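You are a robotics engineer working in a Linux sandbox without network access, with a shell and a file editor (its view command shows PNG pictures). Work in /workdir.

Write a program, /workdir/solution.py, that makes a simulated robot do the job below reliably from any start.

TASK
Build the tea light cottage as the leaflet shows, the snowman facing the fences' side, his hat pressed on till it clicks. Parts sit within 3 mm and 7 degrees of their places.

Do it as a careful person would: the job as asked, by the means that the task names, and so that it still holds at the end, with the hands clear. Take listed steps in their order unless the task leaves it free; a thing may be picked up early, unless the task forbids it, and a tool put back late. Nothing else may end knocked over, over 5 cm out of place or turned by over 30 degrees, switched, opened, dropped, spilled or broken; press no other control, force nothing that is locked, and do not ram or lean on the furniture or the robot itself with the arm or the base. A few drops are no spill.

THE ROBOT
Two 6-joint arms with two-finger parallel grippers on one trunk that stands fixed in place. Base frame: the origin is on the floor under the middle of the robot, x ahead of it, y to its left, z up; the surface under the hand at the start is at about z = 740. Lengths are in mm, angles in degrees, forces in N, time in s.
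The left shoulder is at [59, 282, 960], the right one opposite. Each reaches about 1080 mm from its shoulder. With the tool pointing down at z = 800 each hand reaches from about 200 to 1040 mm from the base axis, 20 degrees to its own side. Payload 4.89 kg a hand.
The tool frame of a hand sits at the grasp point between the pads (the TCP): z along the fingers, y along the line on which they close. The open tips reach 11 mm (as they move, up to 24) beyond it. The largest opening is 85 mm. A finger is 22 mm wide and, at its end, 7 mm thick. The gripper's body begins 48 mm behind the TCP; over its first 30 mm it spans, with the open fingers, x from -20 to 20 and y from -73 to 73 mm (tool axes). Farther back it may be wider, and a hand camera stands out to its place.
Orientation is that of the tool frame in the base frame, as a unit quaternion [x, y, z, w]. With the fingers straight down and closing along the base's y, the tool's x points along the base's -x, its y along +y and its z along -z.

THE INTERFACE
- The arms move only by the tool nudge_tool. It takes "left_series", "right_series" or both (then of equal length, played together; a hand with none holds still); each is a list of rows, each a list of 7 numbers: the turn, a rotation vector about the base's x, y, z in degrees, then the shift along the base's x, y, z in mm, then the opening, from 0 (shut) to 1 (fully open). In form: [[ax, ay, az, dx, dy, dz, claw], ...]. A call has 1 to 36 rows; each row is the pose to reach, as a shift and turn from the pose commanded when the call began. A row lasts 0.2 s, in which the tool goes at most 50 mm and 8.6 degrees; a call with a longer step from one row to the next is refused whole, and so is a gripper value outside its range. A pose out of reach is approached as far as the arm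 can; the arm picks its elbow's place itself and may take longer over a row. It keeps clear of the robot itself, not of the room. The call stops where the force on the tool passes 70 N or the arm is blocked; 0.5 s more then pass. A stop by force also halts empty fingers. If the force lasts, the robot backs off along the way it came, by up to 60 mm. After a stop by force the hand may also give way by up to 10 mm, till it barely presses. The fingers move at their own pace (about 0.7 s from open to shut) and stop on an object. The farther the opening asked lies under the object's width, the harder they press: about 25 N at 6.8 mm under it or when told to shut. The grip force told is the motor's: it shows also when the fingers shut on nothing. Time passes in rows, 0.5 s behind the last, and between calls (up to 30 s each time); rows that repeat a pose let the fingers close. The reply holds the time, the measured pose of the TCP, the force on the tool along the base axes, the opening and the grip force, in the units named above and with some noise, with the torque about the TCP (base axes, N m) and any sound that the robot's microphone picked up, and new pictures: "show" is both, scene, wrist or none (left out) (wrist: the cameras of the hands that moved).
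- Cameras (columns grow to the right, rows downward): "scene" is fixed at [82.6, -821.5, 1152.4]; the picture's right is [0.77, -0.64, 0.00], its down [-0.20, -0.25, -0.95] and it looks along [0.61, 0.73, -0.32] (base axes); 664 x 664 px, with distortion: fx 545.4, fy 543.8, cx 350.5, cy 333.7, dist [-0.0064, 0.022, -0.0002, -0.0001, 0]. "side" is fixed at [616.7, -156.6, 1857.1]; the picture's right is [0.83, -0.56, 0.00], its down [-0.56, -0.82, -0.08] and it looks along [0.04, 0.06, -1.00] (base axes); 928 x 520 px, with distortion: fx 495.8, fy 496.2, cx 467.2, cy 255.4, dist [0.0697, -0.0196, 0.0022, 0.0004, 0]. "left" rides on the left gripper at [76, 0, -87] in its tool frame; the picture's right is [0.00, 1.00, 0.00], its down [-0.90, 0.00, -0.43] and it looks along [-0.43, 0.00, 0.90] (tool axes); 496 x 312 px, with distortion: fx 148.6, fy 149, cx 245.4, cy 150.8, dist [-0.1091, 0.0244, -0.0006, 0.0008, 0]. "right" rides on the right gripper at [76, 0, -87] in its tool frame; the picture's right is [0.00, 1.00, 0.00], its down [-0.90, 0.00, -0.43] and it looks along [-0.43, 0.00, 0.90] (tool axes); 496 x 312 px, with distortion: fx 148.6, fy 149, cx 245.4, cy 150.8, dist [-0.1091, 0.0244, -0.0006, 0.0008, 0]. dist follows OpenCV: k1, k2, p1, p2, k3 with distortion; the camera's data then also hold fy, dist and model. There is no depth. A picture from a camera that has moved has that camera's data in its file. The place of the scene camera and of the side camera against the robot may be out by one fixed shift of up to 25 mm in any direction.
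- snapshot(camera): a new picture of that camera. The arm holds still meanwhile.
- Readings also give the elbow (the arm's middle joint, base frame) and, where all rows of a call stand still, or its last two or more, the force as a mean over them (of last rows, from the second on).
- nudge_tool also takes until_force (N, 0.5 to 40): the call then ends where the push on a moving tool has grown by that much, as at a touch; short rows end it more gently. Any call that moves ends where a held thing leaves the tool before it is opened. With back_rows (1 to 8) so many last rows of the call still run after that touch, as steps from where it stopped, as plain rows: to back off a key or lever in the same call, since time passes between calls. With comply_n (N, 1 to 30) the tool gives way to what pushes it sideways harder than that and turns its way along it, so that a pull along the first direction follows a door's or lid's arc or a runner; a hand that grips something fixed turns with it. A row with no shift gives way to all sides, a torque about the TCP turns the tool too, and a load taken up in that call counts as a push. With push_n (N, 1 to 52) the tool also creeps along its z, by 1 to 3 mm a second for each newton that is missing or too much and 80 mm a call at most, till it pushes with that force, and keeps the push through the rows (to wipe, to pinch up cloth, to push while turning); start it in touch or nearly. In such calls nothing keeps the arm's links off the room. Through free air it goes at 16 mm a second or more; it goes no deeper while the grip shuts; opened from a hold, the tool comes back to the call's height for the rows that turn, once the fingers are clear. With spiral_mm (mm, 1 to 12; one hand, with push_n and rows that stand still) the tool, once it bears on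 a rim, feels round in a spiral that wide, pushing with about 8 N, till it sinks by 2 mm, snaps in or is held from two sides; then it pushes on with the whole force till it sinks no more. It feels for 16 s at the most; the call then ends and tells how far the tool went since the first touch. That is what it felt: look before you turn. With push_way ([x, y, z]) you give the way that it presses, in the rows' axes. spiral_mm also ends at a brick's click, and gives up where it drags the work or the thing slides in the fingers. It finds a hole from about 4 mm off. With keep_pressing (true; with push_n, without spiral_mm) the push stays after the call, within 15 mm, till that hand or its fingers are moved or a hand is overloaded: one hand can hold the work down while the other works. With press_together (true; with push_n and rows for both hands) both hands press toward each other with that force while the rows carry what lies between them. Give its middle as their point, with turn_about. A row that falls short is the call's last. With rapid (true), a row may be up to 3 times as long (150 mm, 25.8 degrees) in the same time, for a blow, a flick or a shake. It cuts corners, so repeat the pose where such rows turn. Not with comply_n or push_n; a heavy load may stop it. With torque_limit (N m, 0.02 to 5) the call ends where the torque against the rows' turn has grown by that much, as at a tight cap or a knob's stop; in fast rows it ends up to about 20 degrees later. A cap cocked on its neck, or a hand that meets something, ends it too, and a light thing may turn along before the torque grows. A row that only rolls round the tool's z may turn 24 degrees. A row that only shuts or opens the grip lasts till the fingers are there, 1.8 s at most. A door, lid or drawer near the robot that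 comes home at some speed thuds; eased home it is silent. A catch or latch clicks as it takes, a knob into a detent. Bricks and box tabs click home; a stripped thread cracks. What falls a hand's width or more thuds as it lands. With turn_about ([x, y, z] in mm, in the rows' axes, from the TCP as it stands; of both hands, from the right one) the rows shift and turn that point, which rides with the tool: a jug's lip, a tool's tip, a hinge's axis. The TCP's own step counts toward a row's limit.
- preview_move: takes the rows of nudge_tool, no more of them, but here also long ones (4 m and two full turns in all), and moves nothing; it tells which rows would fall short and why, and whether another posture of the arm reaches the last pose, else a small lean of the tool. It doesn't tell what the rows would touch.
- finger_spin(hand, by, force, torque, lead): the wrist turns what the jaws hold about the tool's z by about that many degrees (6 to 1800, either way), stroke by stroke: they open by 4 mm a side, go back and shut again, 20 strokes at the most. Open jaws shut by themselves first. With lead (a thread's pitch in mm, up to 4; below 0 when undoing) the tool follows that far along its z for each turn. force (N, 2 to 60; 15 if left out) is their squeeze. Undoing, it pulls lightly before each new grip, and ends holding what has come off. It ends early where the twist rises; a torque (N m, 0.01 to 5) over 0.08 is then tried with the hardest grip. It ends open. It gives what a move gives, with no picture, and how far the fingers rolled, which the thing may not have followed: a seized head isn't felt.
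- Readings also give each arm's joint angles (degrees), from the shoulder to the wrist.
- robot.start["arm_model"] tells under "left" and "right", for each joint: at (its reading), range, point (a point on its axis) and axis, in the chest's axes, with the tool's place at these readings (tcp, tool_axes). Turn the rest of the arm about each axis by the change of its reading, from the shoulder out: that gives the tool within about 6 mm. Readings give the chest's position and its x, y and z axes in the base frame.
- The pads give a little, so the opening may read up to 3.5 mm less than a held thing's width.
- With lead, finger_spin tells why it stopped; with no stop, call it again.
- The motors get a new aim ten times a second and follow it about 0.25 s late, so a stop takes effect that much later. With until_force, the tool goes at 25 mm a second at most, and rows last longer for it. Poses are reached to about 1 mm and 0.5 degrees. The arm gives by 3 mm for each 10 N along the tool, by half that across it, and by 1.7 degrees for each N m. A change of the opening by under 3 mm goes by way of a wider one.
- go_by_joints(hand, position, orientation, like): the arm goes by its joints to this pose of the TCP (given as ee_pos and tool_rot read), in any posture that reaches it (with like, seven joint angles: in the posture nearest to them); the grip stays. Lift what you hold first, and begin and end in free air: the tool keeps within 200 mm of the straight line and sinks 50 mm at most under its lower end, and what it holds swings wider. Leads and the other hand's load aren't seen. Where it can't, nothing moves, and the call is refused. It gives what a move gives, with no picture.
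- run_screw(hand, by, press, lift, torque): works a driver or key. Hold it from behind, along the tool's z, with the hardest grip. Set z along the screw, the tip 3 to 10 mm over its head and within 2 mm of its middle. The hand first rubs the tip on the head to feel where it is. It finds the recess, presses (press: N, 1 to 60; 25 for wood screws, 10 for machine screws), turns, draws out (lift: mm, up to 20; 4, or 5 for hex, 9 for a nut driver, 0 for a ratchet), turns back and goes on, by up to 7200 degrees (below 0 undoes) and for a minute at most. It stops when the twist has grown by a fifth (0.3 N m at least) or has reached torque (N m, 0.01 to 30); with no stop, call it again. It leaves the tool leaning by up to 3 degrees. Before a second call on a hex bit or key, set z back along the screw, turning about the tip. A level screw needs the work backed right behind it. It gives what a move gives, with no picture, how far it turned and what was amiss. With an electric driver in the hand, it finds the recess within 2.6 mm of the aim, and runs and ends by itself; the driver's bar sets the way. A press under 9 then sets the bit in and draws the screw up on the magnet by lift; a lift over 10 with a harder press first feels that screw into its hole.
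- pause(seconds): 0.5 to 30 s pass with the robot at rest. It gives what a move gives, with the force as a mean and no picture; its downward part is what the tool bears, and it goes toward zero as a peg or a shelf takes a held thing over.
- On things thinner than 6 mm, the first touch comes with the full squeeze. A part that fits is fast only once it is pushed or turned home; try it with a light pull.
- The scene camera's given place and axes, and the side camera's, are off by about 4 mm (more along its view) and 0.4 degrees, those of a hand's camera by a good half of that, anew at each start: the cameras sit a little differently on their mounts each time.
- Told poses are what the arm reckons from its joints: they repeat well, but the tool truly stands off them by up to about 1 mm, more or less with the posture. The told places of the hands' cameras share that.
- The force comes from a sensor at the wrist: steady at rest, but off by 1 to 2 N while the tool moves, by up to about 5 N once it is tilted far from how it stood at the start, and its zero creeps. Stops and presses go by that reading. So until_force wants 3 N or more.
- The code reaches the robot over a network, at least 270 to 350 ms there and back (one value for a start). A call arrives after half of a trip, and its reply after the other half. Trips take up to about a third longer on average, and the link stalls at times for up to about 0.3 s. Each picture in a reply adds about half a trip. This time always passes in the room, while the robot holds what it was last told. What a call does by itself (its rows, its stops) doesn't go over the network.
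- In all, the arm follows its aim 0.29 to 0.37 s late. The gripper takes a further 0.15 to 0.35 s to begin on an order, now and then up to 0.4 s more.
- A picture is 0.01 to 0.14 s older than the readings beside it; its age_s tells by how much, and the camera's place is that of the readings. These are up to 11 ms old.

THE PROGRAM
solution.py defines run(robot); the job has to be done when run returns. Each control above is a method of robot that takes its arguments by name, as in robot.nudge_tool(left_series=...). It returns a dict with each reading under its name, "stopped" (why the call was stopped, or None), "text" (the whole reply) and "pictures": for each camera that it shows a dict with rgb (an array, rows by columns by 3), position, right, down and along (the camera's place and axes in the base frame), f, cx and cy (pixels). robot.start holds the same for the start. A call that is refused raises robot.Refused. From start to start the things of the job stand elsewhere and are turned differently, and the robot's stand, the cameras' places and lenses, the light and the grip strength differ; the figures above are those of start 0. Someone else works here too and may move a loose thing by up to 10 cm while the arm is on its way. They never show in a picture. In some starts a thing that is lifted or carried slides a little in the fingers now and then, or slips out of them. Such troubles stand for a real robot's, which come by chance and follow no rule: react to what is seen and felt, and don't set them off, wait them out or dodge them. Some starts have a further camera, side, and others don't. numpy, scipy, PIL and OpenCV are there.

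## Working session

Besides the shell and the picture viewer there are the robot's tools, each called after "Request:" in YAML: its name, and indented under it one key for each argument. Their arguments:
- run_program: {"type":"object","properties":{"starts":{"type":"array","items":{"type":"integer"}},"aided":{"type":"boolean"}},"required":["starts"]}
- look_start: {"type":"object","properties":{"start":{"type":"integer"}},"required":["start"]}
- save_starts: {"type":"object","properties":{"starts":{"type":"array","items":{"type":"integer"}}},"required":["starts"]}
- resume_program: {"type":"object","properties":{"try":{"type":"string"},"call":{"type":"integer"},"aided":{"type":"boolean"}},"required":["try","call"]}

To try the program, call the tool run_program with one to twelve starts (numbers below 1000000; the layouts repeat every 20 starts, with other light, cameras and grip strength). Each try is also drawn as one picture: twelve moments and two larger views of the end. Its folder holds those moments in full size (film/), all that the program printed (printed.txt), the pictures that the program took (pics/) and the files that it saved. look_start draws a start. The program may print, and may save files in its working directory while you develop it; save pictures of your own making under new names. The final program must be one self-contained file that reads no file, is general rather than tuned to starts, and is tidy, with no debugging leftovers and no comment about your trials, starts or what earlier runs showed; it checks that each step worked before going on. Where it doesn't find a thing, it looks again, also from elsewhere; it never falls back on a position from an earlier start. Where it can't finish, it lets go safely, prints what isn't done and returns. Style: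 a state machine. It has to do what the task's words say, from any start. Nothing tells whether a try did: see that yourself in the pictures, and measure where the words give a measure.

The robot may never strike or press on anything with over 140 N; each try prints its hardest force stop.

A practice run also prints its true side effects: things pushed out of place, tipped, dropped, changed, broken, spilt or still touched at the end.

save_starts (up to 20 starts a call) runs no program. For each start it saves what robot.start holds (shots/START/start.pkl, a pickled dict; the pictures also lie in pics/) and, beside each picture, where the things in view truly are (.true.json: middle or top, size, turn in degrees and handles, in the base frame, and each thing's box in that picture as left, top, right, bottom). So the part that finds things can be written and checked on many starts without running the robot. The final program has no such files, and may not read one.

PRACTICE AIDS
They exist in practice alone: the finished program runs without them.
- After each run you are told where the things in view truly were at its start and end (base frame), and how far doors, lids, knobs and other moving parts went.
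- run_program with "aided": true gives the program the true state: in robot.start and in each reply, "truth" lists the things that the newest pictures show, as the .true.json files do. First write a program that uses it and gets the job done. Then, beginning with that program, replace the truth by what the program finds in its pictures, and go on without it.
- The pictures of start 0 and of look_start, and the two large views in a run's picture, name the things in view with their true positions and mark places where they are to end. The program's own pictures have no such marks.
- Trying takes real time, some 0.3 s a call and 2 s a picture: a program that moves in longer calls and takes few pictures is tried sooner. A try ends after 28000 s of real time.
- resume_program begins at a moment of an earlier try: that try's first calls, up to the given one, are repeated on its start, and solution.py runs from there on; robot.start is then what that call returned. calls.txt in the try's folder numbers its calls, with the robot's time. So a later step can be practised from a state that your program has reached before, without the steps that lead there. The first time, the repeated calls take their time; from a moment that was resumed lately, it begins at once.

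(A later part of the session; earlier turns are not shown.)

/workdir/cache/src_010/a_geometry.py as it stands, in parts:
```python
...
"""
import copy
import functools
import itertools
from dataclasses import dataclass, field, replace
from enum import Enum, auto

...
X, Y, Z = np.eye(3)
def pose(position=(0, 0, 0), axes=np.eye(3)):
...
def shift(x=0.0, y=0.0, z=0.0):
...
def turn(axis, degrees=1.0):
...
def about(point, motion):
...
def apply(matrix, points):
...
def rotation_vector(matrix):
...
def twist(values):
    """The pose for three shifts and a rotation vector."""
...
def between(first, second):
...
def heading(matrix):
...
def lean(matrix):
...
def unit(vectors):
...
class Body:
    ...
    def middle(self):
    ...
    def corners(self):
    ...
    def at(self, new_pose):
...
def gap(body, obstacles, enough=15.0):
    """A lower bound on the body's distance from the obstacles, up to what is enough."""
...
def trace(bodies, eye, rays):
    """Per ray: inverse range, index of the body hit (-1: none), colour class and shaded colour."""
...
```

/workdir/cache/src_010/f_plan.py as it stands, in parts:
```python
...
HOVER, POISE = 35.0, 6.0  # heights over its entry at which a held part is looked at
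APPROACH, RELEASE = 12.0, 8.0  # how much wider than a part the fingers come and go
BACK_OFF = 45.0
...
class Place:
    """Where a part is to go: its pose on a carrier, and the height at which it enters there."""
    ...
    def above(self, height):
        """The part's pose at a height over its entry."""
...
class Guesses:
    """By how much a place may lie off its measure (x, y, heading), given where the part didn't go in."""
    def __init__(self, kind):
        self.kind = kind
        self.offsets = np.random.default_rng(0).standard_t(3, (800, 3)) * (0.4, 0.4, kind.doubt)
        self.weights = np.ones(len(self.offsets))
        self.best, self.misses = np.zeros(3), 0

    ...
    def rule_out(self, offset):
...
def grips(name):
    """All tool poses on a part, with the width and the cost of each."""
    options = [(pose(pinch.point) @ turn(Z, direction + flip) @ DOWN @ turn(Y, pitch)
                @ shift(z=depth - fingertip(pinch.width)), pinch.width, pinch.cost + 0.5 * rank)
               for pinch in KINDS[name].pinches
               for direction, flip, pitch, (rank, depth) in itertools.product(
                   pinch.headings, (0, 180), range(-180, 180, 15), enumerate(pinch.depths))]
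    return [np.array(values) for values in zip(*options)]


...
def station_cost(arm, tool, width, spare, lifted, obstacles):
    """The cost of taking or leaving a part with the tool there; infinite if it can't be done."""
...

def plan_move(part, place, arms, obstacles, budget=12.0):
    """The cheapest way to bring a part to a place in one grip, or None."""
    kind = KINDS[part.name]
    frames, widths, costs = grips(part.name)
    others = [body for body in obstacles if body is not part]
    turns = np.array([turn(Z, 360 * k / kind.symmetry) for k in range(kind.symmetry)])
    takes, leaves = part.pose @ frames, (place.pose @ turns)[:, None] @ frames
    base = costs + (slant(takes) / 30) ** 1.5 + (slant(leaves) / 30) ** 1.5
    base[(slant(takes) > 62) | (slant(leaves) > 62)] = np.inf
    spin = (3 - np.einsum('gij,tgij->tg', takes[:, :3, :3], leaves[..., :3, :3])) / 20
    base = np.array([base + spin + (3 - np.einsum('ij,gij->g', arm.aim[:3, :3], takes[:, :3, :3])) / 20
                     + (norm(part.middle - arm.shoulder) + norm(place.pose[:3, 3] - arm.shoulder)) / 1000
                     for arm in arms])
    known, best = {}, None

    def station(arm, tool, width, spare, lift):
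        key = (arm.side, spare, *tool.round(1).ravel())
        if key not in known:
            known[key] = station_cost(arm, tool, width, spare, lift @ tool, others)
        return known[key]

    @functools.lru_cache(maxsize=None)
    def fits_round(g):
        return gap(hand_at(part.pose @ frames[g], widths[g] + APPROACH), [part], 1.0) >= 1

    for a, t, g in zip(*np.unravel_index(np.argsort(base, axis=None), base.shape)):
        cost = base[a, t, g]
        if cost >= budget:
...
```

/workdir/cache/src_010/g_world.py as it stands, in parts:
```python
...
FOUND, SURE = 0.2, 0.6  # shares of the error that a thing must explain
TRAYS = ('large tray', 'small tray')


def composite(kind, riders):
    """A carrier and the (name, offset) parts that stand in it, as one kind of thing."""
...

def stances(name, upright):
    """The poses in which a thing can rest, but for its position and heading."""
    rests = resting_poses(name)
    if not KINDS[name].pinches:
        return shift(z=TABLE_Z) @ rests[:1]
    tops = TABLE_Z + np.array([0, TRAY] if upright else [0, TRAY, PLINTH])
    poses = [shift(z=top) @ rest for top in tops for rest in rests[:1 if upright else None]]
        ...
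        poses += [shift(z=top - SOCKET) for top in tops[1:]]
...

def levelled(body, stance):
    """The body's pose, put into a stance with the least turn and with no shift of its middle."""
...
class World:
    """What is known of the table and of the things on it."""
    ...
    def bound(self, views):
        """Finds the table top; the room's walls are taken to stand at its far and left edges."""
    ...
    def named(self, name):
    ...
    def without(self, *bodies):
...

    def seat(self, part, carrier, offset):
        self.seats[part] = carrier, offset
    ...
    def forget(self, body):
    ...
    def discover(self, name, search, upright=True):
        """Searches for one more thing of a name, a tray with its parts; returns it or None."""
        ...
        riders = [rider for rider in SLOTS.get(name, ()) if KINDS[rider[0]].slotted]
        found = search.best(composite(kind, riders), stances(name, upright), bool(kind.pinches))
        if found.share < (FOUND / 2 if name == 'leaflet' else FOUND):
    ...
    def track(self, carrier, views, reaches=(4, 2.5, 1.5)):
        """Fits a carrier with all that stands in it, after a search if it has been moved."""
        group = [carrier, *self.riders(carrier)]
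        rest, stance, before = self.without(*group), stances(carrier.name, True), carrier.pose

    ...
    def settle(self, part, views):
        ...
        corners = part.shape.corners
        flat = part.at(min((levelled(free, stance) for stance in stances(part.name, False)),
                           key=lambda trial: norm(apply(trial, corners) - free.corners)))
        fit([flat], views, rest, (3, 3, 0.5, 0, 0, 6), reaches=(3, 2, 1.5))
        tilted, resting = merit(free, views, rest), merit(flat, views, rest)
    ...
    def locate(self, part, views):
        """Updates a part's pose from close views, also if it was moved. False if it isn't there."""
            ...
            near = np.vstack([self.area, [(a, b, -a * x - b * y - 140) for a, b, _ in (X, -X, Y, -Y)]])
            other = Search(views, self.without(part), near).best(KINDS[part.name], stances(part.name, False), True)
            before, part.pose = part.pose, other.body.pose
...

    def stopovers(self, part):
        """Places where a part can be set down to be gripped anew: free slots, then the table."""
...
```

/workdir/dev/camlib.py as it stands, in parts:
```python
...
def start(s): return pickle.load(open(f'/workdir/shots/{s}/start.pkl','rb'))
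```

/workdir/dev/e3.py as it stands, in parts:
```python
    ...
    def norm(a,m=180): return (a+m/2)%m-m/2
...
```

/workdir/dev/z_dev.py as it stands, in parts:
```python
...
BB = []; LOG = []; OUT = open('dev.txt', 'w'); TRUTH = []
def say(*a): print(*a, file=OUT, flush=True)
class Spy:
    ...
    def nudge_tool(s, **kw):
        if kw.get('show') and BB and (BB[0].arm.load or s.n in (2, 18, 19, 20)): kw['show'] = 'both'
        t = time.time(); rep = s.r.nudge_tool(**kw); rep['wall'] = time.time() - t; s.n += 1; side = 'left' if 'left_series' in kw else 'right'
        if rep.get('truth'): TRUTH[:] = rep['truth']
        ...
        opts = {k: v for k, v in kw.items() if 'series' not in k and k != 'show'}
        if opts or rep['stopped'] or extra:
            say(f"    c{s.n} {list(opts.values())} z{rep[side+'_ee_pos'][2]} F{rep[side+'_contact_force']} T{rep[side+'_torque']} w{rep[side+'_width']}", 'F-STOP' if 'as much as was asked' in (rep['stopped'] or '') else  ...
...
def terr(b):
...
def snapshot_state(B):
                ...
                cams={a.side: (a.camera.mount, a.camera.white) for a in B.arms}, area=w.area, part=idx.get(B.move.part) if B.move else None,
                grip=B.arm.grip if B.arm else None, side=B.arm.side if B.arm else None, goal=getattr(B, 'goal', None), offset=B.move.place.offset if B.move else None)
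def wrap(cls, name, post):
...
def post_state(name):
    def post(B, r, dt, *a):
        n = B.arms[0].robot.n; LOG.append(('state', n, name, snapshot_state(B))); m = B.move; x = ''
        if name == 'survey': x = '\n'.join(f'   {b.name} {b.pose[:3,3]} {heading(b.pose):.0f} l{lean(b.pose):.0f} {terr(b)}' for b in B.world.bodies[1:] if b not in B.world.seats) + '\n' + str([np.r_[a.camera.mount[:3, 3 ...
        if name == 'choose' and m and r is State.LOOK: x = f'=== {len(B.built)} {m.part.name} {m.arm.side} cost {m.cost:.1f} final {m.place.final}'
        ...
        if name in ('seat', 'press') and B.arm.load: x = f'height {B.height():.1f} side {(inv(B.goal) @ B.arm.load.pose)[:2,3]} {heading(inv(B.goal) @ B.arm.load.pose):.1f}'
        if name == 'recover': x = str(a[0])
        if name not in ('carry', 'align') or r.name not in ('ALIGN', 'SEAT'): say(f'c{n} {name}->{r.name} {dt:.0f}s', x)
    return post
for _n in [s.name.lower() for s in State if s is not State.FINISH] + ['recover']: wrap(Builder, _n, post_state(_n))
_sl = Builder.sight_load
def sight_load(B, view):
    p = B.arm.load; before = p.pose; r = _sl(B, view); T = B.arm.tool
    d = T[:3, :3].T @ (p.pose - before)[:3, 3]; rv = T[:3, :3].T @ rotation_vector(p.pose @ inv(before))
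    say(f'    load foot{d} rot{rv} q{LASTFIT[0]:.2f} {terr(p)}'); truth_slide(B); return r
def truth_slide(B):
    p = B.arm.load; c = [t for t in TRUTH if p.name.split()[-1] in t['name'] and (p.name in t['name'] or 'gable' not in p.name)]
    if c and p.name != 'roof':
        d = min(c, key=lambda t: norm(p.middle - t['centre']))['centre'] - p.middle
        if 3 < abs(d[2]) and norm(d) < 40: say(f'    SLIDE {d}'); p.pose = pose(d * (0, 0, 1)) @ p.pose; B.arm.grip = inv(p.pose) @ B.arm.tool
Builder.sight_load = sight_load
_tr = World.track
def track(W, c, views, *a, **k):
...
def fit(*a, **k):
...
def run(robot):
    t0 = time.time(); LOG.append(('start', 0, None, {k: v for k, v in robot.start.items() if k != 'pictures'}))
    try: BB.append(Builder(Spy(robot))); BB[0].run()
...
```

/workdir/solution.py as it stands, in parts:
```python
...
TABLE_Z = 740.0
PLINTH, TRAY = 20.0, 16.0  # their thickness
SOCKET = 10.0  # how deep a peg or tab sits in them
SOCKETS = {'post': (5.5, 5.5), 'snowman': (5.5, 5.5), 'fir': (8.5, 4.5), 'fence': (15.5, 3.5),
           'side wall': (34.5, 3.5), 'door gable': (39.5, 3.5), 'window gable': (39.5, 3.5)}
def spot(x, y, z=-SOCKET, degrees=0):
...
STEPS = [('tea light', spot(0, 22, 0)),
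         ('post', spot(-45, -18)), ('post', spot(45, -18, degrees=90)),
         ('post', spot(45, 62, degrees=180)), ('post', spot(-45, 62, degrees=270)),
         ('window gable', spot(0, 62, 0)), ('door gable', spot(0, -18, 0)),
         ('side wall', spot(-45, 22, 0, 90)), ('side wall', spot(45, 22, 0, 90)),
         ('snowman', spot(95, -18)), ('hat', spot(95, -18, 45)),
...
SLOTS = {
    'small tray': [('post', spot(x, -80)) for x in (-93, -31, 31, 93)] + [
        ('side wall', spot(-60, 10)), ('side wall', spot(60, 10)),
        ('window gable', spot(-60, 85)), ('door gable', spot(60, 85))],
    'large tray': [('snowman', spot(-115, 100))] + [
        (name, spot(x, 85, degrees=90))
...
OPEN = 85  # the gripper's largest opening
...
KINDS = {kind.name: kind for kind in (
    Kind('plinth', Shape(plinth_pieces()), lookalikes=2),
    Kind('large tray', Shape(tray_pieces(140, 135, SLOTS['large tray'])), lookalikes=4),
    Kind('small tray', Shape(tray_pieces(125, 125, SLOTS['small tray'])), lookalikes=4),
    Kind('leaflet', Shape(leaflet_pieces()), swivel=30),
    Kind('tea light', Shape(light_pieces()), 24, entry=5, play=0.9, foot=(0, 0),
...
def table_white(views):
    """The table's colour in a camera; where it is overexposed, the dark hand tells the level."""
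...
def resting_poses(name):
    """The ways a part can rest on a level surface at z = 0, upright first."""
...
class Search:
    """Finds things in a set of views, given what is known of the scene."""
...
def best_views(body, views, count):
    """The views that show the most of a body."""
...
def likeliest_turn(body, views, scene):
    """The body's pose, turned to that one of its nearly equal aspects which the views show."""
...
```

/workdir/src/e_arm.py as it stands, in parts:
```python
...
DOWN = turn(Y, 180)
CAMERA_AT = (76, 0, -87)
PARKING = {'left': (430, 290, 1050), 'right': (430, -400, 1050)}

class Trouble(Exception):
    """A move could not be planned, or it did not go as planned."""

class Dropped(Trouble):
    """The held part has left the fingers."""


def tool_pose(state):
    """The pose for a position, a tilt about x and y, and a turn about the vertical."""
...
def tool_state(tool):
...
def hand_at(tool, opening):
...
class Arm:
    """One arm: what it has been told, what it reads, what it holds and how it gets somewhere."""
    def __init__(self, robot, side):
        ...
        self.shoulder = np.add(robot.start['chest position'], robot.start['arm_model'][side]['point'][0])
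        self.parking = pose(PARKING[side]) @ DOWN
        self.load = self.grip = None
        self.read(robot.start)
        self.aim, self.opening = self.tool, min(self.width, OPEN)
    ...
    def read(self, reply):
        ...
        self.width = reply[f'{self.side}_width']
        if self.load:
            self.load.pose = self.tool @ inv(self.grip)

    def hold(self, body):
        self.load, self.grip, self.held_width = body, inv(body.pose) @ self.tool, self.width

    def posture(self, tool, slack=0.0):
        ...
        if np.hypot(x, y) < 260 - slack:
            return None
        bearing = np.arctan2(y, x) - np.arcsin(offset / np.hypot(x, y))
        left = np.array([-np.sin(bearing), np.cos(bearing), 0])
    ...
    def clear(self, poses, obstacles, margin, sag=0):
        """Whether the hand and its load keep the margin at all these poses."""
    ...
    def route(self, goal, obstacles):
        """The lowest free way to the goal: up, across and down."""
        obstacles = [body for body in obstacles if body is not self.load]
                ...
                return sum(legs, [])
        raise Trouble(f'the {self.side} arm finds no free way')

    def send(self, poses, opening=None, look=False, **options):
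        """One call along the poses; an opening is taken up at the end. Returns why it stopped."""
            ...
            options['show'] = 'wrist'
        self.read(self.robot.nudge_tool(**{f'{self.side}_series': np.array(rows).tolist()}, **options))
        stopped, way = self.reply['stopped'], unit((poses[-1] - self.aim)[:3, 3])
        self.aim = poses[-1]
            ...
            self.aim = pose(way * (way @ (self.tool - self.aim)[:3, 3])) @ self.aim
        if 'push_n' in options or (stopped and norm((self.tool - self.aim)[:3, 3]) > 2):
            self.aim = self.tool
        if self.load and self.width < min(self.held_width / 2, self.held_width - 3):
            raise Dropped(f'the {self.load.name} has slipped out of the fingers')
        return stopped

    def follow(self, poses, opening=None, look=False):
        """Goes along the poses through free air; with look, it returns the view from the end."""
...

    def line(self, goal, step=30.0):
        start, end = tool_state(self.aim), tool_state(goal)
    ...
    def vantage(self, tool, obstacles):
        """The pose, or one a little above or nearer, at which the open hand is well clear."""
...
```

```bash
cd /workdir; python3 - <<'E'
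def sub(f,a,b):
    s=open(f).read(); assert s.count(a)==1,(f,a,s.count(a)); open(f,'w').write(s.replace(a,b))
f='src/e_arm.py'
sub(f,"PARKING = {'left': (430, 290, 1050), 'right': (430, -400, 1050)}","PARKING = {'left': (340, 380, 1080), 'right': (340, -380, 1080)}")
sub(f,'''class Dropped(Trouble):
    """The held part has left the fingers."""


''','')
sub(f,"""        self.load = self.grip = None
        self.read""","""        self.load = self.grip = self.first_grip = self.held_width = None
        self.clicked = False
        self.read""")
sub(f,"""        if self.load:
            self.load.pose = self.tool @ inv(self.grip)

    def hold(self, body):
        self.load, self.grip, self.held_width = body, inv(body.pose) @ self.tool, self.width
""","""        self.clicked |= bool(re.search('heard.*(snap|click)', reply['text']))
        if self.load:
            self.load.pose = self.tool @ inv(self.grip)

    def hold(self, body):
        self.load, self.held_width, self.clicked = body, self.width, False
        self.grip = self.first_grip = inv(body.pose) @ self.tool

    @property
    def slipped(self):
        \"\"\"Whether the pads have lost the place at which they held the load.\"\"\"
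        return self.load is not None and self.width < min(0.8 * self.held_width, self.held_width - 3)
""")
sub(f,"""        raise Trouble(f'the {self.side} arm finds no free way')
""","""        return None
""")
sub(f,'''"""The lowest free way to the goal: up, across and down."""''','''"""The lowest free way to the goal (up, across and down), or None."""''')
sub(f,"""        self.read(self.robot.nudge_tool(**{f'{self.side}_series': np.array(rows).tolist()}, **options))
""","""        options[f'{self.side}_series'] = np.array(rows).tolist()
        held = not self.slipped
        try:
            self.read(self.robot.nudge_tool(**options))
        except self.robot.Refused as refusal:
            raise Trouble(f'a move was refused ({refusal})') from refusal
""")
sub(f,"""        if 'push_n' in options or (stopped and norm((self.tool - self.aim)[:3, 3]) > 2):
            self.aim = self.tool
        if self.load and self.width < min(self.held_width / 2, self.held_width - 3):
            raise Dropped(f'the {self.load.name} has slipped out of the fingers')
""","""        if stopped and ('until_force' not in options or norm((self.tool - self.aim)[:3, 3]) > 2):
            self.aim = self.tool
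        if held and self.slipped:
            raise Trouble(f'the {self.load.name} has slipped')
""")
sub(f,"""    def line(self""","""    def travel(self, goal, obstacles, look=False):
        poses = self.route(goal, obstacles)
        if poses is None:
            raise Trouble(f'the {self.side} arm finds no free way')
        return self.follow(poses, look=look)

    def line(self""")
sub('src/a_geometry.py',"import copy\n","")
sub('src/a_geometry.py',"import itertools\n","import itertools\nimport re\n")

f='src/f_plan.py'
sub(f,"(0.4, 0.4, kind.doubt)","(0.5, 0.5, kind.doubt)")
sub(f,"""    return [np.array(values) for values in zip(*options)]
""","""    frames, widths, costs = (np.array(values) for values in zip(*options))
    if KINDS[name].faced:
        costs += 3 * (apply(frames, CAMERA_AT)[:, 1] > -30)
    return frames, widths, costs
""".replace("apply(frames, CAMERA_AT)","(frames @ (*CAMERA_AT, 1))"))
sub(f,'''def plan_move(part, place, arms, obstacles, budget=12.0):
    """The cheapest way to bring a part to a place in one grip, or None."""
''','''def plan_move(part, place, arms, obstacles, failed=(), budget=14.0):
    """The cheapest way to bring a part to a place in one grip, or None; it shuns failed moves."""
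''')
sub(f,"""    known, best = {}, None

    def station(arm, tool, width, spare, lift):
        key = (arm.side, spare, *tool.round(1).ravel())
        if key not in known:
            known[key] = station_cost(arm, tool, width, spare, lift @ tool, others)
""","""    for move in failed:
        if move.arm in arms:
            alike = np.einsum('ij,gij->g', move.grip[:3, :3], frames[:, :3, :3]) > 2.8
            base[arms.index(move.arm)] += 0.4 + 0.8 * alike
    known, best = {}, None

    def station(arm, tool, width, spare, lift):
        key = (arm.side, spare, *tool.round(1).ravel())
        if key not in known:
            known[key] = station_cost(arm, tool, width, spare, lift @ tool, others + [arm.parked_partner])
""")
sub('src/e_arm.py',"""        self.parking = pose(PARKING[side]) @ DOWN
""","""        self.parking = pose(PARKING * (1, np.sign(self.shoulder[1]), 1)) @ DOWN
        self.parked_partner = hand_at(pose(self.parking[:3, 3] * (1, -1, 1)) @ DOWN, OPEN)
""")
sub('src/e_arm.py',"PARKING = {'left': (340, 380, 1080), 'right': (340, -380, 1080)}","PARKING = np.array([340, 380, 1080])  # of the left hand; the right one's is opposite")

f='src/g_world.py'
s=open(f).read(); i=s.index("def stances"); j=s.index("def levelled")
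s=s[:i]+'''def stances(name, tops=(0, TRAY, PLINTH), upright=False):
    """The poses in which a thing can rest at these heights, but for its position and heading."""
    rests = resting_poses(name)
    if not KINDS[name].pinches:
        return shift(z=TABLE_Z) @ rests[:1]
    poses = [shift(z=TABLE_Z + top) @ rest for top in tops for rest in rests[:1 if upright else None]]
    sunk = [shift(z=TABLE_Z + top - SOCKET) for top in tops if top and name in SOCKETS]
    return np.array(poses + sunk)


'''+s[j:]
open(f,'w').write(s)
sub(f,"""        found = search.best(composite(kind, riders), stances(name, upright), bool(kind.pinches))""",
"""        poses = stances(name, (0, TRAY), True) if upright else stances(name)
        found = search.best(composite(kind, riders), poses, bool(kind.pinches))""")
sub(f,"stances(carrier.name, True), carrier.pose","stances(carrier.name), carrier.pose")
sub(f,"for stance in stances(part.name, False)),","for stance in stances(part.name, [self.ground(free.middle)])),")
sub(f,"fit([flat], views, rest, (3, 3, 0.5, 0, 0, 6)","fit([flat], views, rest, (3, 3, 0.3, 0, 0, 6)")
sub(f,"stances(part.name, False), True)","stances(part.name), True)")
sub(f,"""    def seat(self, part""",'''    def ground(self, point):
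        """How high over the table the plinth or tray under a point is."""
        carriers = [body for body in self.bodies if body.name in CARRIERS]
        nearness = trace([self.table, *carriers], np.r_[point[:2], TABLE_Z + 50], -Z[None])[0][0]
        return min((0, TRAY, PLINTH), key=lambda top: abs(50 - 1 / nearness - top))

    def seat(self, part''')
sub(f,"TRAYS = ('large tray', 'small tray')\n","TRAYS = ('large tray', 'small tray')\nCARRIERS = (*TRAYS, 'plinth')\n")
s=open(f).read(); i=s.index("    def stopovers")
s=s[:i]+'''    def clearing(self, part):
        """A point of the table near the robot that has much room round it."""
        points = np.array([(x, y, TABLE_Z) for x in range(400, 760, 20) for y in range(-400, 300, 20)])
        room = np.min([body.shape.distance(apply(inv(body.pose), points + 10 * Z))
                       for body in self.without(part, self.table)], axis=0)
        return points[np.argmax(room.clip(0, 130) - norm(points - (520, 0, TABLE_Z), axis=1) / 10)]

    def stopovers(self, part):
        """Places where a part can be set down to be gripped anew: free slots, then the table."""
        for tray in sum(map(self.named, TRAYS), []):
            for name, slot in SLOTS[tray.name]:
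                vacant = gap(part.at(tray.pose @ slot), self.without(part, tray, self.table)) > 3
                if SOCKETS[name] == SOCKETS.get(part.name) and vacant:
                    yield Place(tray, slot, SOCKET)
        x, y, _ = self.clearing(part)
        for lying in resting_poses(part.name)[int(part.name in SOCKETS):]:
            for degrees in range(0, 360, 45):
                yield Place(self.table, spot(x, y, 0, degrees) @ lying, 0)
'''
open(f,'w').write(s)
E
cat > src/h_build.py <<'E'


# ----------------------------------------------------------------------------- state machine

# Places over the table for the hand cameras: x, y and how far the tool leans forward.
SURVEY = {'right': ((400, -450, 0), (580, -450, 0), (700, -450, 18), (700, -200, 18), (580, -150, 0),
                    (400, -150, 0)),
          'left': ((400, 290, 0), (580, 290, 0), (700, 200, 18), (400, 80, 0))}
ATTEMPTS = 8  # for each step
IN_PADS = np.array([1, 0, 1, 0, 1, 0])  # the shifts and turns that closing pads leave as they are
RESTS_ON = {'hat': 'snowman', 'chimney': 'roof'}


class State(Enum):
    SURVEY = auto()
    CHOOSE = auto()
    SEARCH = auto()
    LOOK = auto()
    PICK = auto()
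    CARRY = auto()
    ALIGN = auto()
    SEAT = auto()
    PRESS = auto()
    CHECK = auto()
    RECOVER = auto()
    SET_DOWN = auto()
    FINISH = auto()


def lookout(x, y, tilt=0, yaw=0, height=290):
    """The tool's pose that puts its camera over a point of the table."""
    return (shift(x, y, TABLE_Z + height) @ turn(Z, yaw) @ turn(Y, -tilt) @ DOWN
            @ pose(np.negative(CAMERA_AT)))


def bearing(arm, point):
    return np.degrees(np.arctan2(*(point - arm.shoulder)[1::-1]))


def all_round(arm, point):
    """Poses of the tool at a point, from which its camera looks down from three sides."""
    return [tool_pose((*point, 0, 0, bearing(arm, point) + yaw)) for yaw in (-115, 0, 115)]


def misplacement(part, place):
    """How far a part is from a place, in mm and degrees, with its symmetry allowed for."""
    error, symmetry = inv(place) @ part.pose, KINDS[part.name].symmetry
    twisted = (heading(error) * symmetry + 180) % 360 - 180
    return (norm(apply(error, part.shape.middle) - part.shape.middle),
            np.hypot(lean(error), twisted / symmetry * (symmetry < 24)))


class Builder:
    """Takes each part of the leaflet's steps from where it lies to its place."""

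    def __init__(self, robot):
        self.arms = [Arm(robot, 'right'), Arm(robot, 'left')]
        self.arm, self.world = self.arms[0], World()
        self.built = []
        self.move = self.goal = self.guesses = self.last_seen = None
        self.attempts, self.failed = 0, []

    def run(self):
        state = State.SURVEY
        while state is not State.FINISH:
            try:
                state = getattr(self, state.name.lower())()
            except Trouble as trouble:
                print(f'Step {len(self.built) + 1}: {trouble}.')
                self.attempts += 1
                state = State.RECOVER if self.attempts < ATTEMPTS + 4 else State.FINISH
        self.finish()

    # Moving and looking

    @property
    def plinth(self):
        return self.world.named('plinth')[0]

    def obstacles(self, arm):
        hands = [hand_at(other.tool, other.width) for other in self.arms if other is not arm]
        return [body for body in self.world.bodies if body is not arm.load] + self.world.walls + hands

    def use(self, arm):
        """Makes this the working arm, with the other one out of its way."""
        for other in self.arms:
            if other is not arm and norm(other.aim - other.parking) > 5:
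                self.arm = other
                other.travel(other.parking, self.obstacles(other))
        self.arm = arm

    def views_from(self, arm, poses):
        """Views from those of the poses that the arm can get to, or from near them."""
        self.use(arm)
        views = []
        for wanted in poses:
            goal = arm.vantage(wanted, self.obstacles(arm))
            way = None if goal is None else arm.route(goal, self.obstacles(arm))
            if way is not None:
                views.append(arm.follow(way, OPEN, look=True))
        return views

    def views_round(self, point):
        """Views of the table round a point, by the arm on that side."""
        arm = min(self.arms, key=lambda arm: norm(arm.shoulder - point))
        return self.views_from(arm, all_round(arm, np.r_[point[:2], TABLE_Z + 155]))

    def calibrate(self, arm, views):
        """Fits the mount of an arm's camera on the plinth, seen from several sides."""
        x, y, _ = self.plinth.pose[:3, 3]
        close = self.views_from(arm, [tool_pose((x, y, TABLE_Z + 145, 0, 0, yaw)) for yaw in (-115, 0, 115)])
        fit([self.plinth], views + close, self.world.bodies, (10, 10, 0, 0, 0, 5),
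            reaches=(6, 4, 2.5, 1.5, 1.5), mount_spread=(3, 3, 8, 0.5, 0.5, 0.5))

    def plan(self, parts, arms):
        """The best move for any of the parts: to the step's place, or else to a stopover."""
        name, offset = STEPS[len(self.built)]
        outward = unit((offset[:3, 3] - STEPS[0][1][:3, 3]) * (1, 1, 0))
        place = Place(self.plinth, offset, KINDS[name].entry, True, 12 * outward)
        obstacles = self.world.bodies + self.world.walls
        moves = [plan_move(part, place, arms, obstacles, self.failed) for part in parts]
        if any(moves):
            return min(filter(None, moves), key=lambda move: move.cost)
        for part in parts:
            for stopover in self.world.stopovers(part):
                move = plan_move(part, stopover, arms, obstacles, self.failed)
                rest = self.world.without(part) + self.world.walls
                if move and plan_move(part.at(move.place.pose), place, self.arms, rest):
                    return move
        return None

    def lose(self, part):
        """Notes that a part is no longer where it was known to be."""
        self.last_seen = part.middle
        self.world.forget(part)

    def measure(self, part, views):
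        """Updates the part's pose and the move. False if the move has to be chosen anew."""
        expected = part.middle
        if not views:
            raise Trouble(f'there is no way to look at the {part.name}')
        if not self.world.locate(part, views):
            part.pose = pose(expected - part.middle) @ part.pose
            self.lose(part)
            raise Trouble(f'the {part.name} is not where it was')
        self.move = self.plan([part], [self.arm])
        return self.move is not None and norm(part.middle - expected) < 25

    def sight_load(self, view):
        """Fits the held part, which may have slid down between the pads."""
        arm, part = self.arm, self.arm.load
        across, doubt = arm.tool[:3, 1], KINDS[part.name].doubt
        sag = unit(across[2] * across - Z)
        frame = pose(arm.tool[:3, 3], np.c_[np.cross(across, sag), across, sag])
        trials = []
        for slide in range(0, 22, 3):
            trial = part.at(pose(slide * sag) @ arm.tool @ inv(arm.first_grip))
            spread = (0.5, 0.15, 2, 0.2, 1, doubt) if slide else (0.2, 0.15, 1, 0.1, 0.2, doubt)
            found = fit([trial], [view], self.world.without(part), spread, frame, (2.5, 1.5, 1.2), shadowed=True)
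            trials.append((found - 0.06 * (slide > 0) - 0.003 * slide, trial.pose))
        part.pose = max(trials, key=lambda trial: trial[0])[1]
        arm.grip = inv(part.pose) @ arm.tool

    def sight_place(self, view):
        """Fits what the held part goes onto. Returns the place's pose."""
        arm, place, name = self.arm, self.move.place, self.move.part.name
        if place.carrier is not self.world.table and not self.world.track(place.carrier, [view]):
            higher = [arm.follow(arm.line(shift(z=70) @ arm.aim), look=True) for _ in range(2)]
            if not self.world.track(place.carrier, higher):
                raise Trouble(f'the {place.carrier.name} is not to be seen')
            raise Trouble(f'the {place.carrier.name} had to be found anew')
        if place.final and name in RESTS_ON:
            base = self.world.named(RESTS_ON[name])[0]
            seen = base.at(base.pose)
            fit([seen], [view], self.world.without(base), (0.7, 0.7, 0.3, 0.5, 0.5, 1), reaches=(2.5, 1.5))
            return pose(apply(seen.pose @ inv(base.pose), place.pose[:3, 3]), place.pose[:3, :3])
        return place.pose

    def in_place(self, views):
        """Whether the views show the part that was let go in its place, turned the right way."""
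        part, place, rest = self.move.part, self.move.place, self.world.without(self.move.part)
        part.pose = place.pose
        if place.carrier is not self.world.table:
            self.world.track(place.carrier, views)
        seen = part.at(place.pose)
        fit([seen], views, rest, (1, 1, 1.5, 1.5, 1.5, 3))
        seen.pose = likeliest_turn(seen, views, rest)
        distance, angle = misplacement(seen, place.pose)
        return distance < 2.5 and angle < 6 and merit(seen, views, rest).share > FOUND

    def height(self):
        """How far the held part is over its place."""
        return self.arm.load.pose[2, 3] - self.goal[2, 3]

    def steer(self, target):
        """Brings the held part's foot to a pose; as the joints stick, the aim is led on beyond it."""
        arm = self.arm
        for _ in range(4):
            foot = arm.load.pose[:3, 3]
            miss, twisted = target[:3, 3] - foot, heading(target @ inv(arm.load.pose))
            if norm(miss * (1, 1, 0.3)) < 0.22 and abs(twisted) < 0.3:
                break
            arm.send(arm.line(pose(miss) @ about(foot, turn(Z, twisted)) @ arm.aim))

    def lower(self, force):
        """Lowers the held part into its place, slowly where it may meet something, till it bears."""
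        arm, entry, heights = self.arm, self.move.place.entry, [self.height()]
        while heights[-1] > -6 or len(heights) < 4:
            heights.append(heights[-1] - (4.5 if 9 < heights[-1] < entry - 3 else 1.5))
        arm.send([shift(z=height - heights[0]) @ arm.aim for height in heights[1:37]], until_force=force)

    def let_go(self):
        """Opens the fingers a little and draws the hand back."""
        arm = self.arm
        arm.load = None
        arm.follow([], arm.held_width + RELEASE)
        arm.follow(arm.line(arm.aim @ shift(z=-BACK_OFF), 12))

    # States

    def survey(self):
        """Looks over the table, calibrates both cameras and finds all the things."""
        world = self.world = World()
        seen, yaw = {}, 25 * ((self.attempts + 1) % 3 - 1)
        for arm in self.arms:
            seen[arm] = self.views_from(arm, [lookout(*point, yaw) for point in SURVEY[arm.side]])
            arm.camera.white = table_white(seen[arm])
        views = sum(seen.values(), [])
        world.bound(views)
        search = Search(views, world.bodies, world.area)
        for name in (*CARRIERS, 'roof', 'leaflet'):
            any(world.discover(name, search) for _ in range(3))
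        if not world.named('plinth'):
            raise Trouble('the plinth is not to be seen')
        for arm in reversed(self.arms):
            self.calibrate(arm, seen[arm])
        for tray in sum(map(world.named, TRAYS), []):
            world.track(tray, best_views(tray, views, 4))
        search = Search(views, world.bodies, world.area)
        for name in ('chimney', 'hat', 'tea light', 'snowman'):
            world.discover(name, search)
        return State.CHOOSE

    def choose(self):
        """Chooses the part, the arm and the grip for the next step; loose parts go first."""
        if len(self.built) == len(STEPS):
            return State.FINISH
        parts = [part for part in self.world.named(STEPS[len(self.built)][0]) if part not in self.built]
        if not parts:
            return State.SEARCH
        loose = [part for part in parts if part not in self.world.seats]
        self.move = self.plan(loose, self.arms) or self.plan([p for p in parts if p not in loose], self.arms)
        if not self.move:
            self.lose(parts[0])
            raise Trouble(f'there is no way to grip the {parts[0].name}')
        return State.LOOK

    def search(self):
        """Looks for the next part: where it was last seen, then all over the table."""
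        name, world = STEPS[len(self.built)][0], self.world
        points = [np.array([x, y, TABLE_Z]) for y in (-100, -400, 200) for x in (480, 760)]
        if self.last_seen is not None:
            points = [self.last_seen, *sorted(points, key=lambda point: norm(point - self.last_seen))]
        for point in points:
            views = self.views_round(point)
            for carrier in sum(map(world.named, CARRIERS), []):
                if views and norm((carrier.middle - point)[:2]) < 200:
                    world.track(carrier, views)
            if views and world.discover(name, Search(views, world.bodies, world.area), upright=False):
                return State.CHOOSE
        raise Trouble(f'the {name} is not to be seen')

    def look(self):
        """Measures the part from close by and settles the grip."""
        part, arm, views = self.move.part, self.move.arm, []
        if KINDS[part.name].faced:
            views = self.views_from(arm, all_round(arm, part.middle + 65 * Z))
        if not views or self.measure(part, views):
            over = part.pose @ self.move.grip @ shift(z=-75)
            side = over[:3, 1] * (1, 1, 0) * np.sign(over[:3, 1] @ (arm.shoulder - part.middle))
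            if self.measure(part, views + self.views_from(arm, [pose(70 * side + 10 * Z) @ over, over])):
                return State.PICK
        raise Trouble(f'the {part.name} lies otherwise than it seemed')

    def pick(self):
        """Grips the part and lifts it clear."""
        move, arm, part = self.move, self.arm, self.move.part
        tool, rest = part.pose @ move.grip, self.world.without(part)
        arm.follow([], move.width + APPROACH)
        arm.travel(tool @ shift(z=-BACK_OFF), self.obstacles(arm))
        if arm.send(arm.line(tool, 4) + [tool], until_force=6) and norm((arm.tool - tool)[:3, 3]) > 2:
            raise Trouble(f'the fingers met something over the {part.name}')
        arm.follow([], 0)
        if not -4 < arm.width - move.width < 2.5:
            arm.follow([], max(arm.width, move.width) + APPROACH)
            raise Trouble(f'the fingers did not close on the {part.name}')
        self.world.seats.pop(part, None)
        slack = inv(arm.tool) @ tool
        part.pose = arm.tool @ twist(np.r_[slack[:3, 3], rotation_vector(slack)] * IN_PADS) @ inv(move.grip)
        arm.hold(part)
        lift = next((rise for rise in (25, 45, 65) if gap(part.at(shift(z=rise) @ part.pose), rest) > 4), 90)
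        arm.follow(arm.line(shift(z=lift) @ arm.aim, 7))
        return State.CARRY

    def carry(self):
        """Brings the part over its place."""
        arm, place = self.arm, self.move.place
        view = arm.travel(place.above(HOVER) @ arm.grip, self.obstacles(arm), look=True)
        expected = place.pose
        self.sight_load(view)
        self.goal, self.guesses = self.sight_place(view), Guesses(KINDS[arm.load.name])
        if norm((self.goal - expected)[:3, 3]) > 8:
            raise Trouble(f'the {place.carrier.name} has been moved')
        return State.ALIGN

    def align(self):
        """Holds the part just over its entry and measures both once more."""
        arm, poise = self.arm, shift(z=self.move.place.entry + POISE)
        arm.send(arm.line(poise @ self.goal @ arm.grip, 5), look=True, until_force=12)
        self.sight_load(arm.view())
        goal = self.sight_place(arm.view())
        if norm((goal - self.goal)[:3, 3]) > 8:
            raise Trouble(f'the {self.move.place.carrier.name} has been moved')
        self.goal = between(self.goal, goal) if norm((goal - self.goal)[:2, 3]) < 1 else goal
        return State.SEAT

    def seat(self):
        """Lowers the part into its place; where it lands on a rim, it tries a little to the side."""
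        arm, place, guesses = self.arm, self.move.place, self.guesses
        self.steer(shift(z=place.entry + 2) @ self.goal @ spot(*guesses.best[:2], 0, guesses.best[2]))
        self.lower(6)
        if self.height() > 2 and not arm.clicked:
            self.lower(13)
        if arm.load.name == 'hat' and place.final and (arm.clicked or self.height() < place.entry - 2):
            return State.PRESS
        if self.height() < min(max(place.entry / 2, 3), 15):
            return State.CHECK
        landed = inv(self.goal) @ arm.load.pose
        guesses.rule_out((*landed[:2, 3], heading(landed)))
        arm.follow(arm.line(shift(z=max(place.entry + 3 - self.height(), 3)) @ arm.aim, 5))
        if guesses.misses > 6:
            raise Trouble(f'the {arm.load.name} does not go into its place')
        return State.ALIGN

    def press(self):
        """Presses the hat on till it clicks."""
        for force in (15, 25, 38):
            if not self.arm.clicked:
                self.arm.send(self.arm.line(shift(z=-16) @ self.arm.aim, 1), until_force=force)
        if not self.arm.clicked and self.height() > 1.5:
            raise Trouble('the hat does not click')
        return State.CHECK

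    def check(self):
        """Lets go of the part and sees whether it stands in its place; in doubt, from more sides."""
        arm, part, place = self.arm, self.move.part, self.move.place
        self.let_go()
        views = self.views_from(arm, [arm.aim @ shift(z=-30)])
        if not (views and self.in_place(views)):
            views += self.views_from(arm, all_round(arm, part.middle + 90 * Z))
            if not (views and self.in_place(views)):
                raise Trouble(f'the {part.name} is not in its place')
        if place.carrier is not self.world.table:
            self.world.seat(part, place.carrier, place.offset)
        self.move, self.failed = None, []
        if place.final:
            self.built.append(part)
            self.attempts, self.last_seen = 0, None
        return State.CHOOSE

    def recover(self):
        """Gets the hand clear after some trouble, and says how to go on."""
        arm, dropped = self.arm, self.arm.slipped and self.arm.width < 1.5
        if dropped:
            self.lose(arm.load)
            arm.load = None
        elif self.move:
            self.failed.append(self.move)
        if not arm.clear([arm.aim], self.obstacles(arm), 14):
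            way = Z * max(BACK_OFF, self.move.place.entry) if arm.load else -BACK_OFF * arm.aim[:3, 2]
            arm.send(arm.line(pose(way) @ arm.aim, 8), until_force=20)
        if arm.load:
            given_up = arm.slipped or self.attempts >= ATTEMPTS or self.failed.count(self.move) > 2
            return State.SET_DOWN if given_up else State.CARRY
        self.move = None
        if self.attempts >= ATTEMPTS:
            return State.FINISH
        if not self.world.named('plinth'):
            return State.SURVEY
        return State.SEARCH if dropped else State.CHOOSE

    def set_down(self):
        """Sets the held part down as it hangs, on a free spot of the table."""
        arm, part = self.arm, self.arm.load
        way = self.world.clearing(part) - np.r_[part.middle[:2], part.corners[:, 2].min()]
        outward = bearing(arm, part.middle + way) - tool_state(arm.aim)[5]
        over = about(part.middle + way, turn(Z, outward)) @ pose(way + 40 * Z) @ arm.aim
        arm.travel(over, self.obstacles(arm))
        arm.send(arm.line(shift(z=-50) @ arm.aim, 2), until_force=4)
        self.lose(part)
        self.let_go()
        return State.SEARCH if self.attempts < ATTEMPTS else State.FINISH

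    def finish(self):
        """Clears the hands away and reports."""
        try:
            self.use(None)
        except Trouble as trouble:
            print(f'At the end, {trouble}.')
        missing = [name for name, _ in STEPS[len(self.built):]]
        print(f'Not done: {", ".join(missing)}.' if missing else 'The cottage is built.')


def run(robot):
    Builder(robot).run()
E
python3 - <<'E'
f='/workdir/dev/z_dev.py'
s=open(f).read()
def sub(a,b):
    global s; assert s.count(a)==1,a; s=s.replace(a,b)
sub("        if kw.get('show') and BB and (BB[0].arm.load or s.n in (2, 18, 19, 20)): kw['show'] = 'both'\n","")
sub("{k: v for k, v in robot.start.items() if k != 'pictures'}","{k: v for k, v in robot.start.items() if k != 'pictures'}")
sub("        if name == 'recover': x = str(a[0])\n","        if name == 'recover': x = LASTPRINT[0]\n")
sub("if s is not State.FINISH] + ['recover']:","if s is not State.FINISH]:")
sub("str([np.r_[a.camera.mount[:3, 3], rotation_vector(a.camera.mount)] for a in B.arms])","str([a.camera.mount[:3, 3] for a in B.arms])")
i=s.index("_sl = Builder.sight_load"); j=s.index("_tr = World.track")
s=s[:i]+'''_sl = Builder.sight_load
def sight_load(B, view):
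    p = B.arm.load; T = B.arm.tool; before = T @ inv(B.arm.first_grip); r = _sl(B, view)
    d = T[:3, :3].T @ (p.pose - before)[:3, 3]; rv = T[:3, :3].T @ rotation_vector(p.pose @ inv(before))
    say(f'    load foot{d} rot{rv} {terr(p)}'); return r
Builder.sight_load = sight_load
LASTPRINT = ['']; _print = print
def print(*a, **k):
    if 'file' not in k: LASTPRINT[0] = str(a[0])
    _print(*a, **k)
'''+s[j:]
sub("offset=B.move.place.offset if B.move else None)","offset=B.move.place.offset if B.move else None, first_grip=B.arm.first_grip if B.arm else None)")
sub("""        if opts or rep['stopped'] or extra:""","""        if (opts and rep['stopped']) or rep['stopped'] or extra:""")
s+='''_mer = merit; LASTMERIT = [0]
def merit(*a, **k):
    r = _mer(*a, **k); LASTMERIT[0] = r.share; return r
wrap(Builder, 'in_place', lambda B, r, dt, *a: say(f'    in_place {r} sh{LASTMERIT[0]:.2f}'))
'''
open(f,'w').write(s)
E
cat > dev/brief.py <<'E'
import sys,re
for f in sys.argv[1:]:
    print('#####',f); line=''
    for l in open(f'/workdir/runs/{f}/dev.txt'):
        l=re.sub(r'\s+',' ',l.strip()).replace('[ ','[').replace(' ]',']').replace('-0. ','0 ').replace('-0.]','0]').replace('. ',' ').replace('.]',']')
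        if '===' in l: print(line); line=l.split(' ')[0]+' '+l.split('===')[1].replace(' final True','').replace(' cost','')
        elif 'look->' in l: line+=' '+(re.search(r' l\d+',l).group(0)+' '+re.search(r'slant.*',l).group(0)).replace('slant ','s').replace('l0 ','').replace('s0 ','')
        elif l.startswith('load'): line+=' L'+re.search(r'foot(\[.*?\])',l).group(1)
        elif l.startswith('landed'): m=re.findall(r'-?[\d.]+',l); line+=f' ({float(m[0]):g},{float(m[1]):g},{float(m[2]):g})'
        elif l.startswith('placed'): line+=' P'+''.join(re.findall(r' [da][\d.]+',l))
        elif l.startswith('in_place'): line+=' '+l[9:].replace('True ','')
        elif 'heard' in l: line+=' <'+re.search('heard: (.*)',l).group(1)[:20]+'>'
        elif 'recover' in l or 'set_down' in l or 'search->' in l: line+='\n    '+l
        elif l.startswith(('real','Traceback')): line+=' '+l
    print(line)
E
./mk.sh; python3 -m pyflakes solution.py 2>&1 | head; python3 -c "
import pickle; s=pickle.load(open('/workdir/shots/0/start.pkl','rb')); print(s.keys(), s['pictures'].keys(), s['text'][:200])"
```

```text
1965 solution.py
python3.13: No module named pyflakes
dict_keys(['stopped', 'text', 'time', 'left_ee_pos', 'left_tool_rot', 'left_contact_force', 'left_torque', 'left_width', 'left_gripper_force', 'left_joint angles', 'left_elbow', 'right_ee_pos', 'right_tool_rot', 'right_contact_force', 'right_torque', 'right_width', 'right_gripper_force', 'right_joint angles', 'right_elbow', 'chest position', 'chest axes', 'pictures', 'arm_model']) dict_keys(['scene', 'right', 'left', 'side']) time: 0.0
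left_ee_pos: [619.5, 281.5, 1049.0]
left_tool_rot: [0.0, 1.0, 0.0, 0.0]
left_contact_force: [0.0, 0.0, 0.0]
left_torque: [0.0, 0.0, 0.0]
left_width: 85.2
left_gripper_force: 0.0
left_joint a
```

```bash
cd /workdir && ls && cat mk.sh && wc -l src/*.py dev/z_dev.py && ls runs
```

```text
cache
dev
mk.sh
pics
runs
shots
show_truth.py
solution.py
src
start0
#!/bin/bash
cd /workdir
if [ "$1" = final ]; then cat src/*.py > solution.py; else cat src/*.py dev/z_dev.py > solution.py; fi
python3 -c "import ast;ast.parse(open('/workdir/solution.py').read())" && wc -l solution.py
  223 src/a_geometry.py
  243 src/b_models.py
  260 src/c_vision.py
  249 src/d_search.py
  190 src/e_arm.py
  135 src/f_plan.py
  166 src/g_world.py
  415 src/h_build.py
   84 dev/z_dev.py
 1965 total
002_start19
003_start0
004_start0
005_start7
006_start7
007_start0
007_start1
007_start14
007_start17
007_start19
007_start2
007_start3
007_start4
007_start5
007_start6
007_start8
007_start9
008_start0
008_start4
009_start0
009_start4
010_start0
010_start1
010_start2
010_start4
010_start5
010_start6
010_start7
010_start8
```

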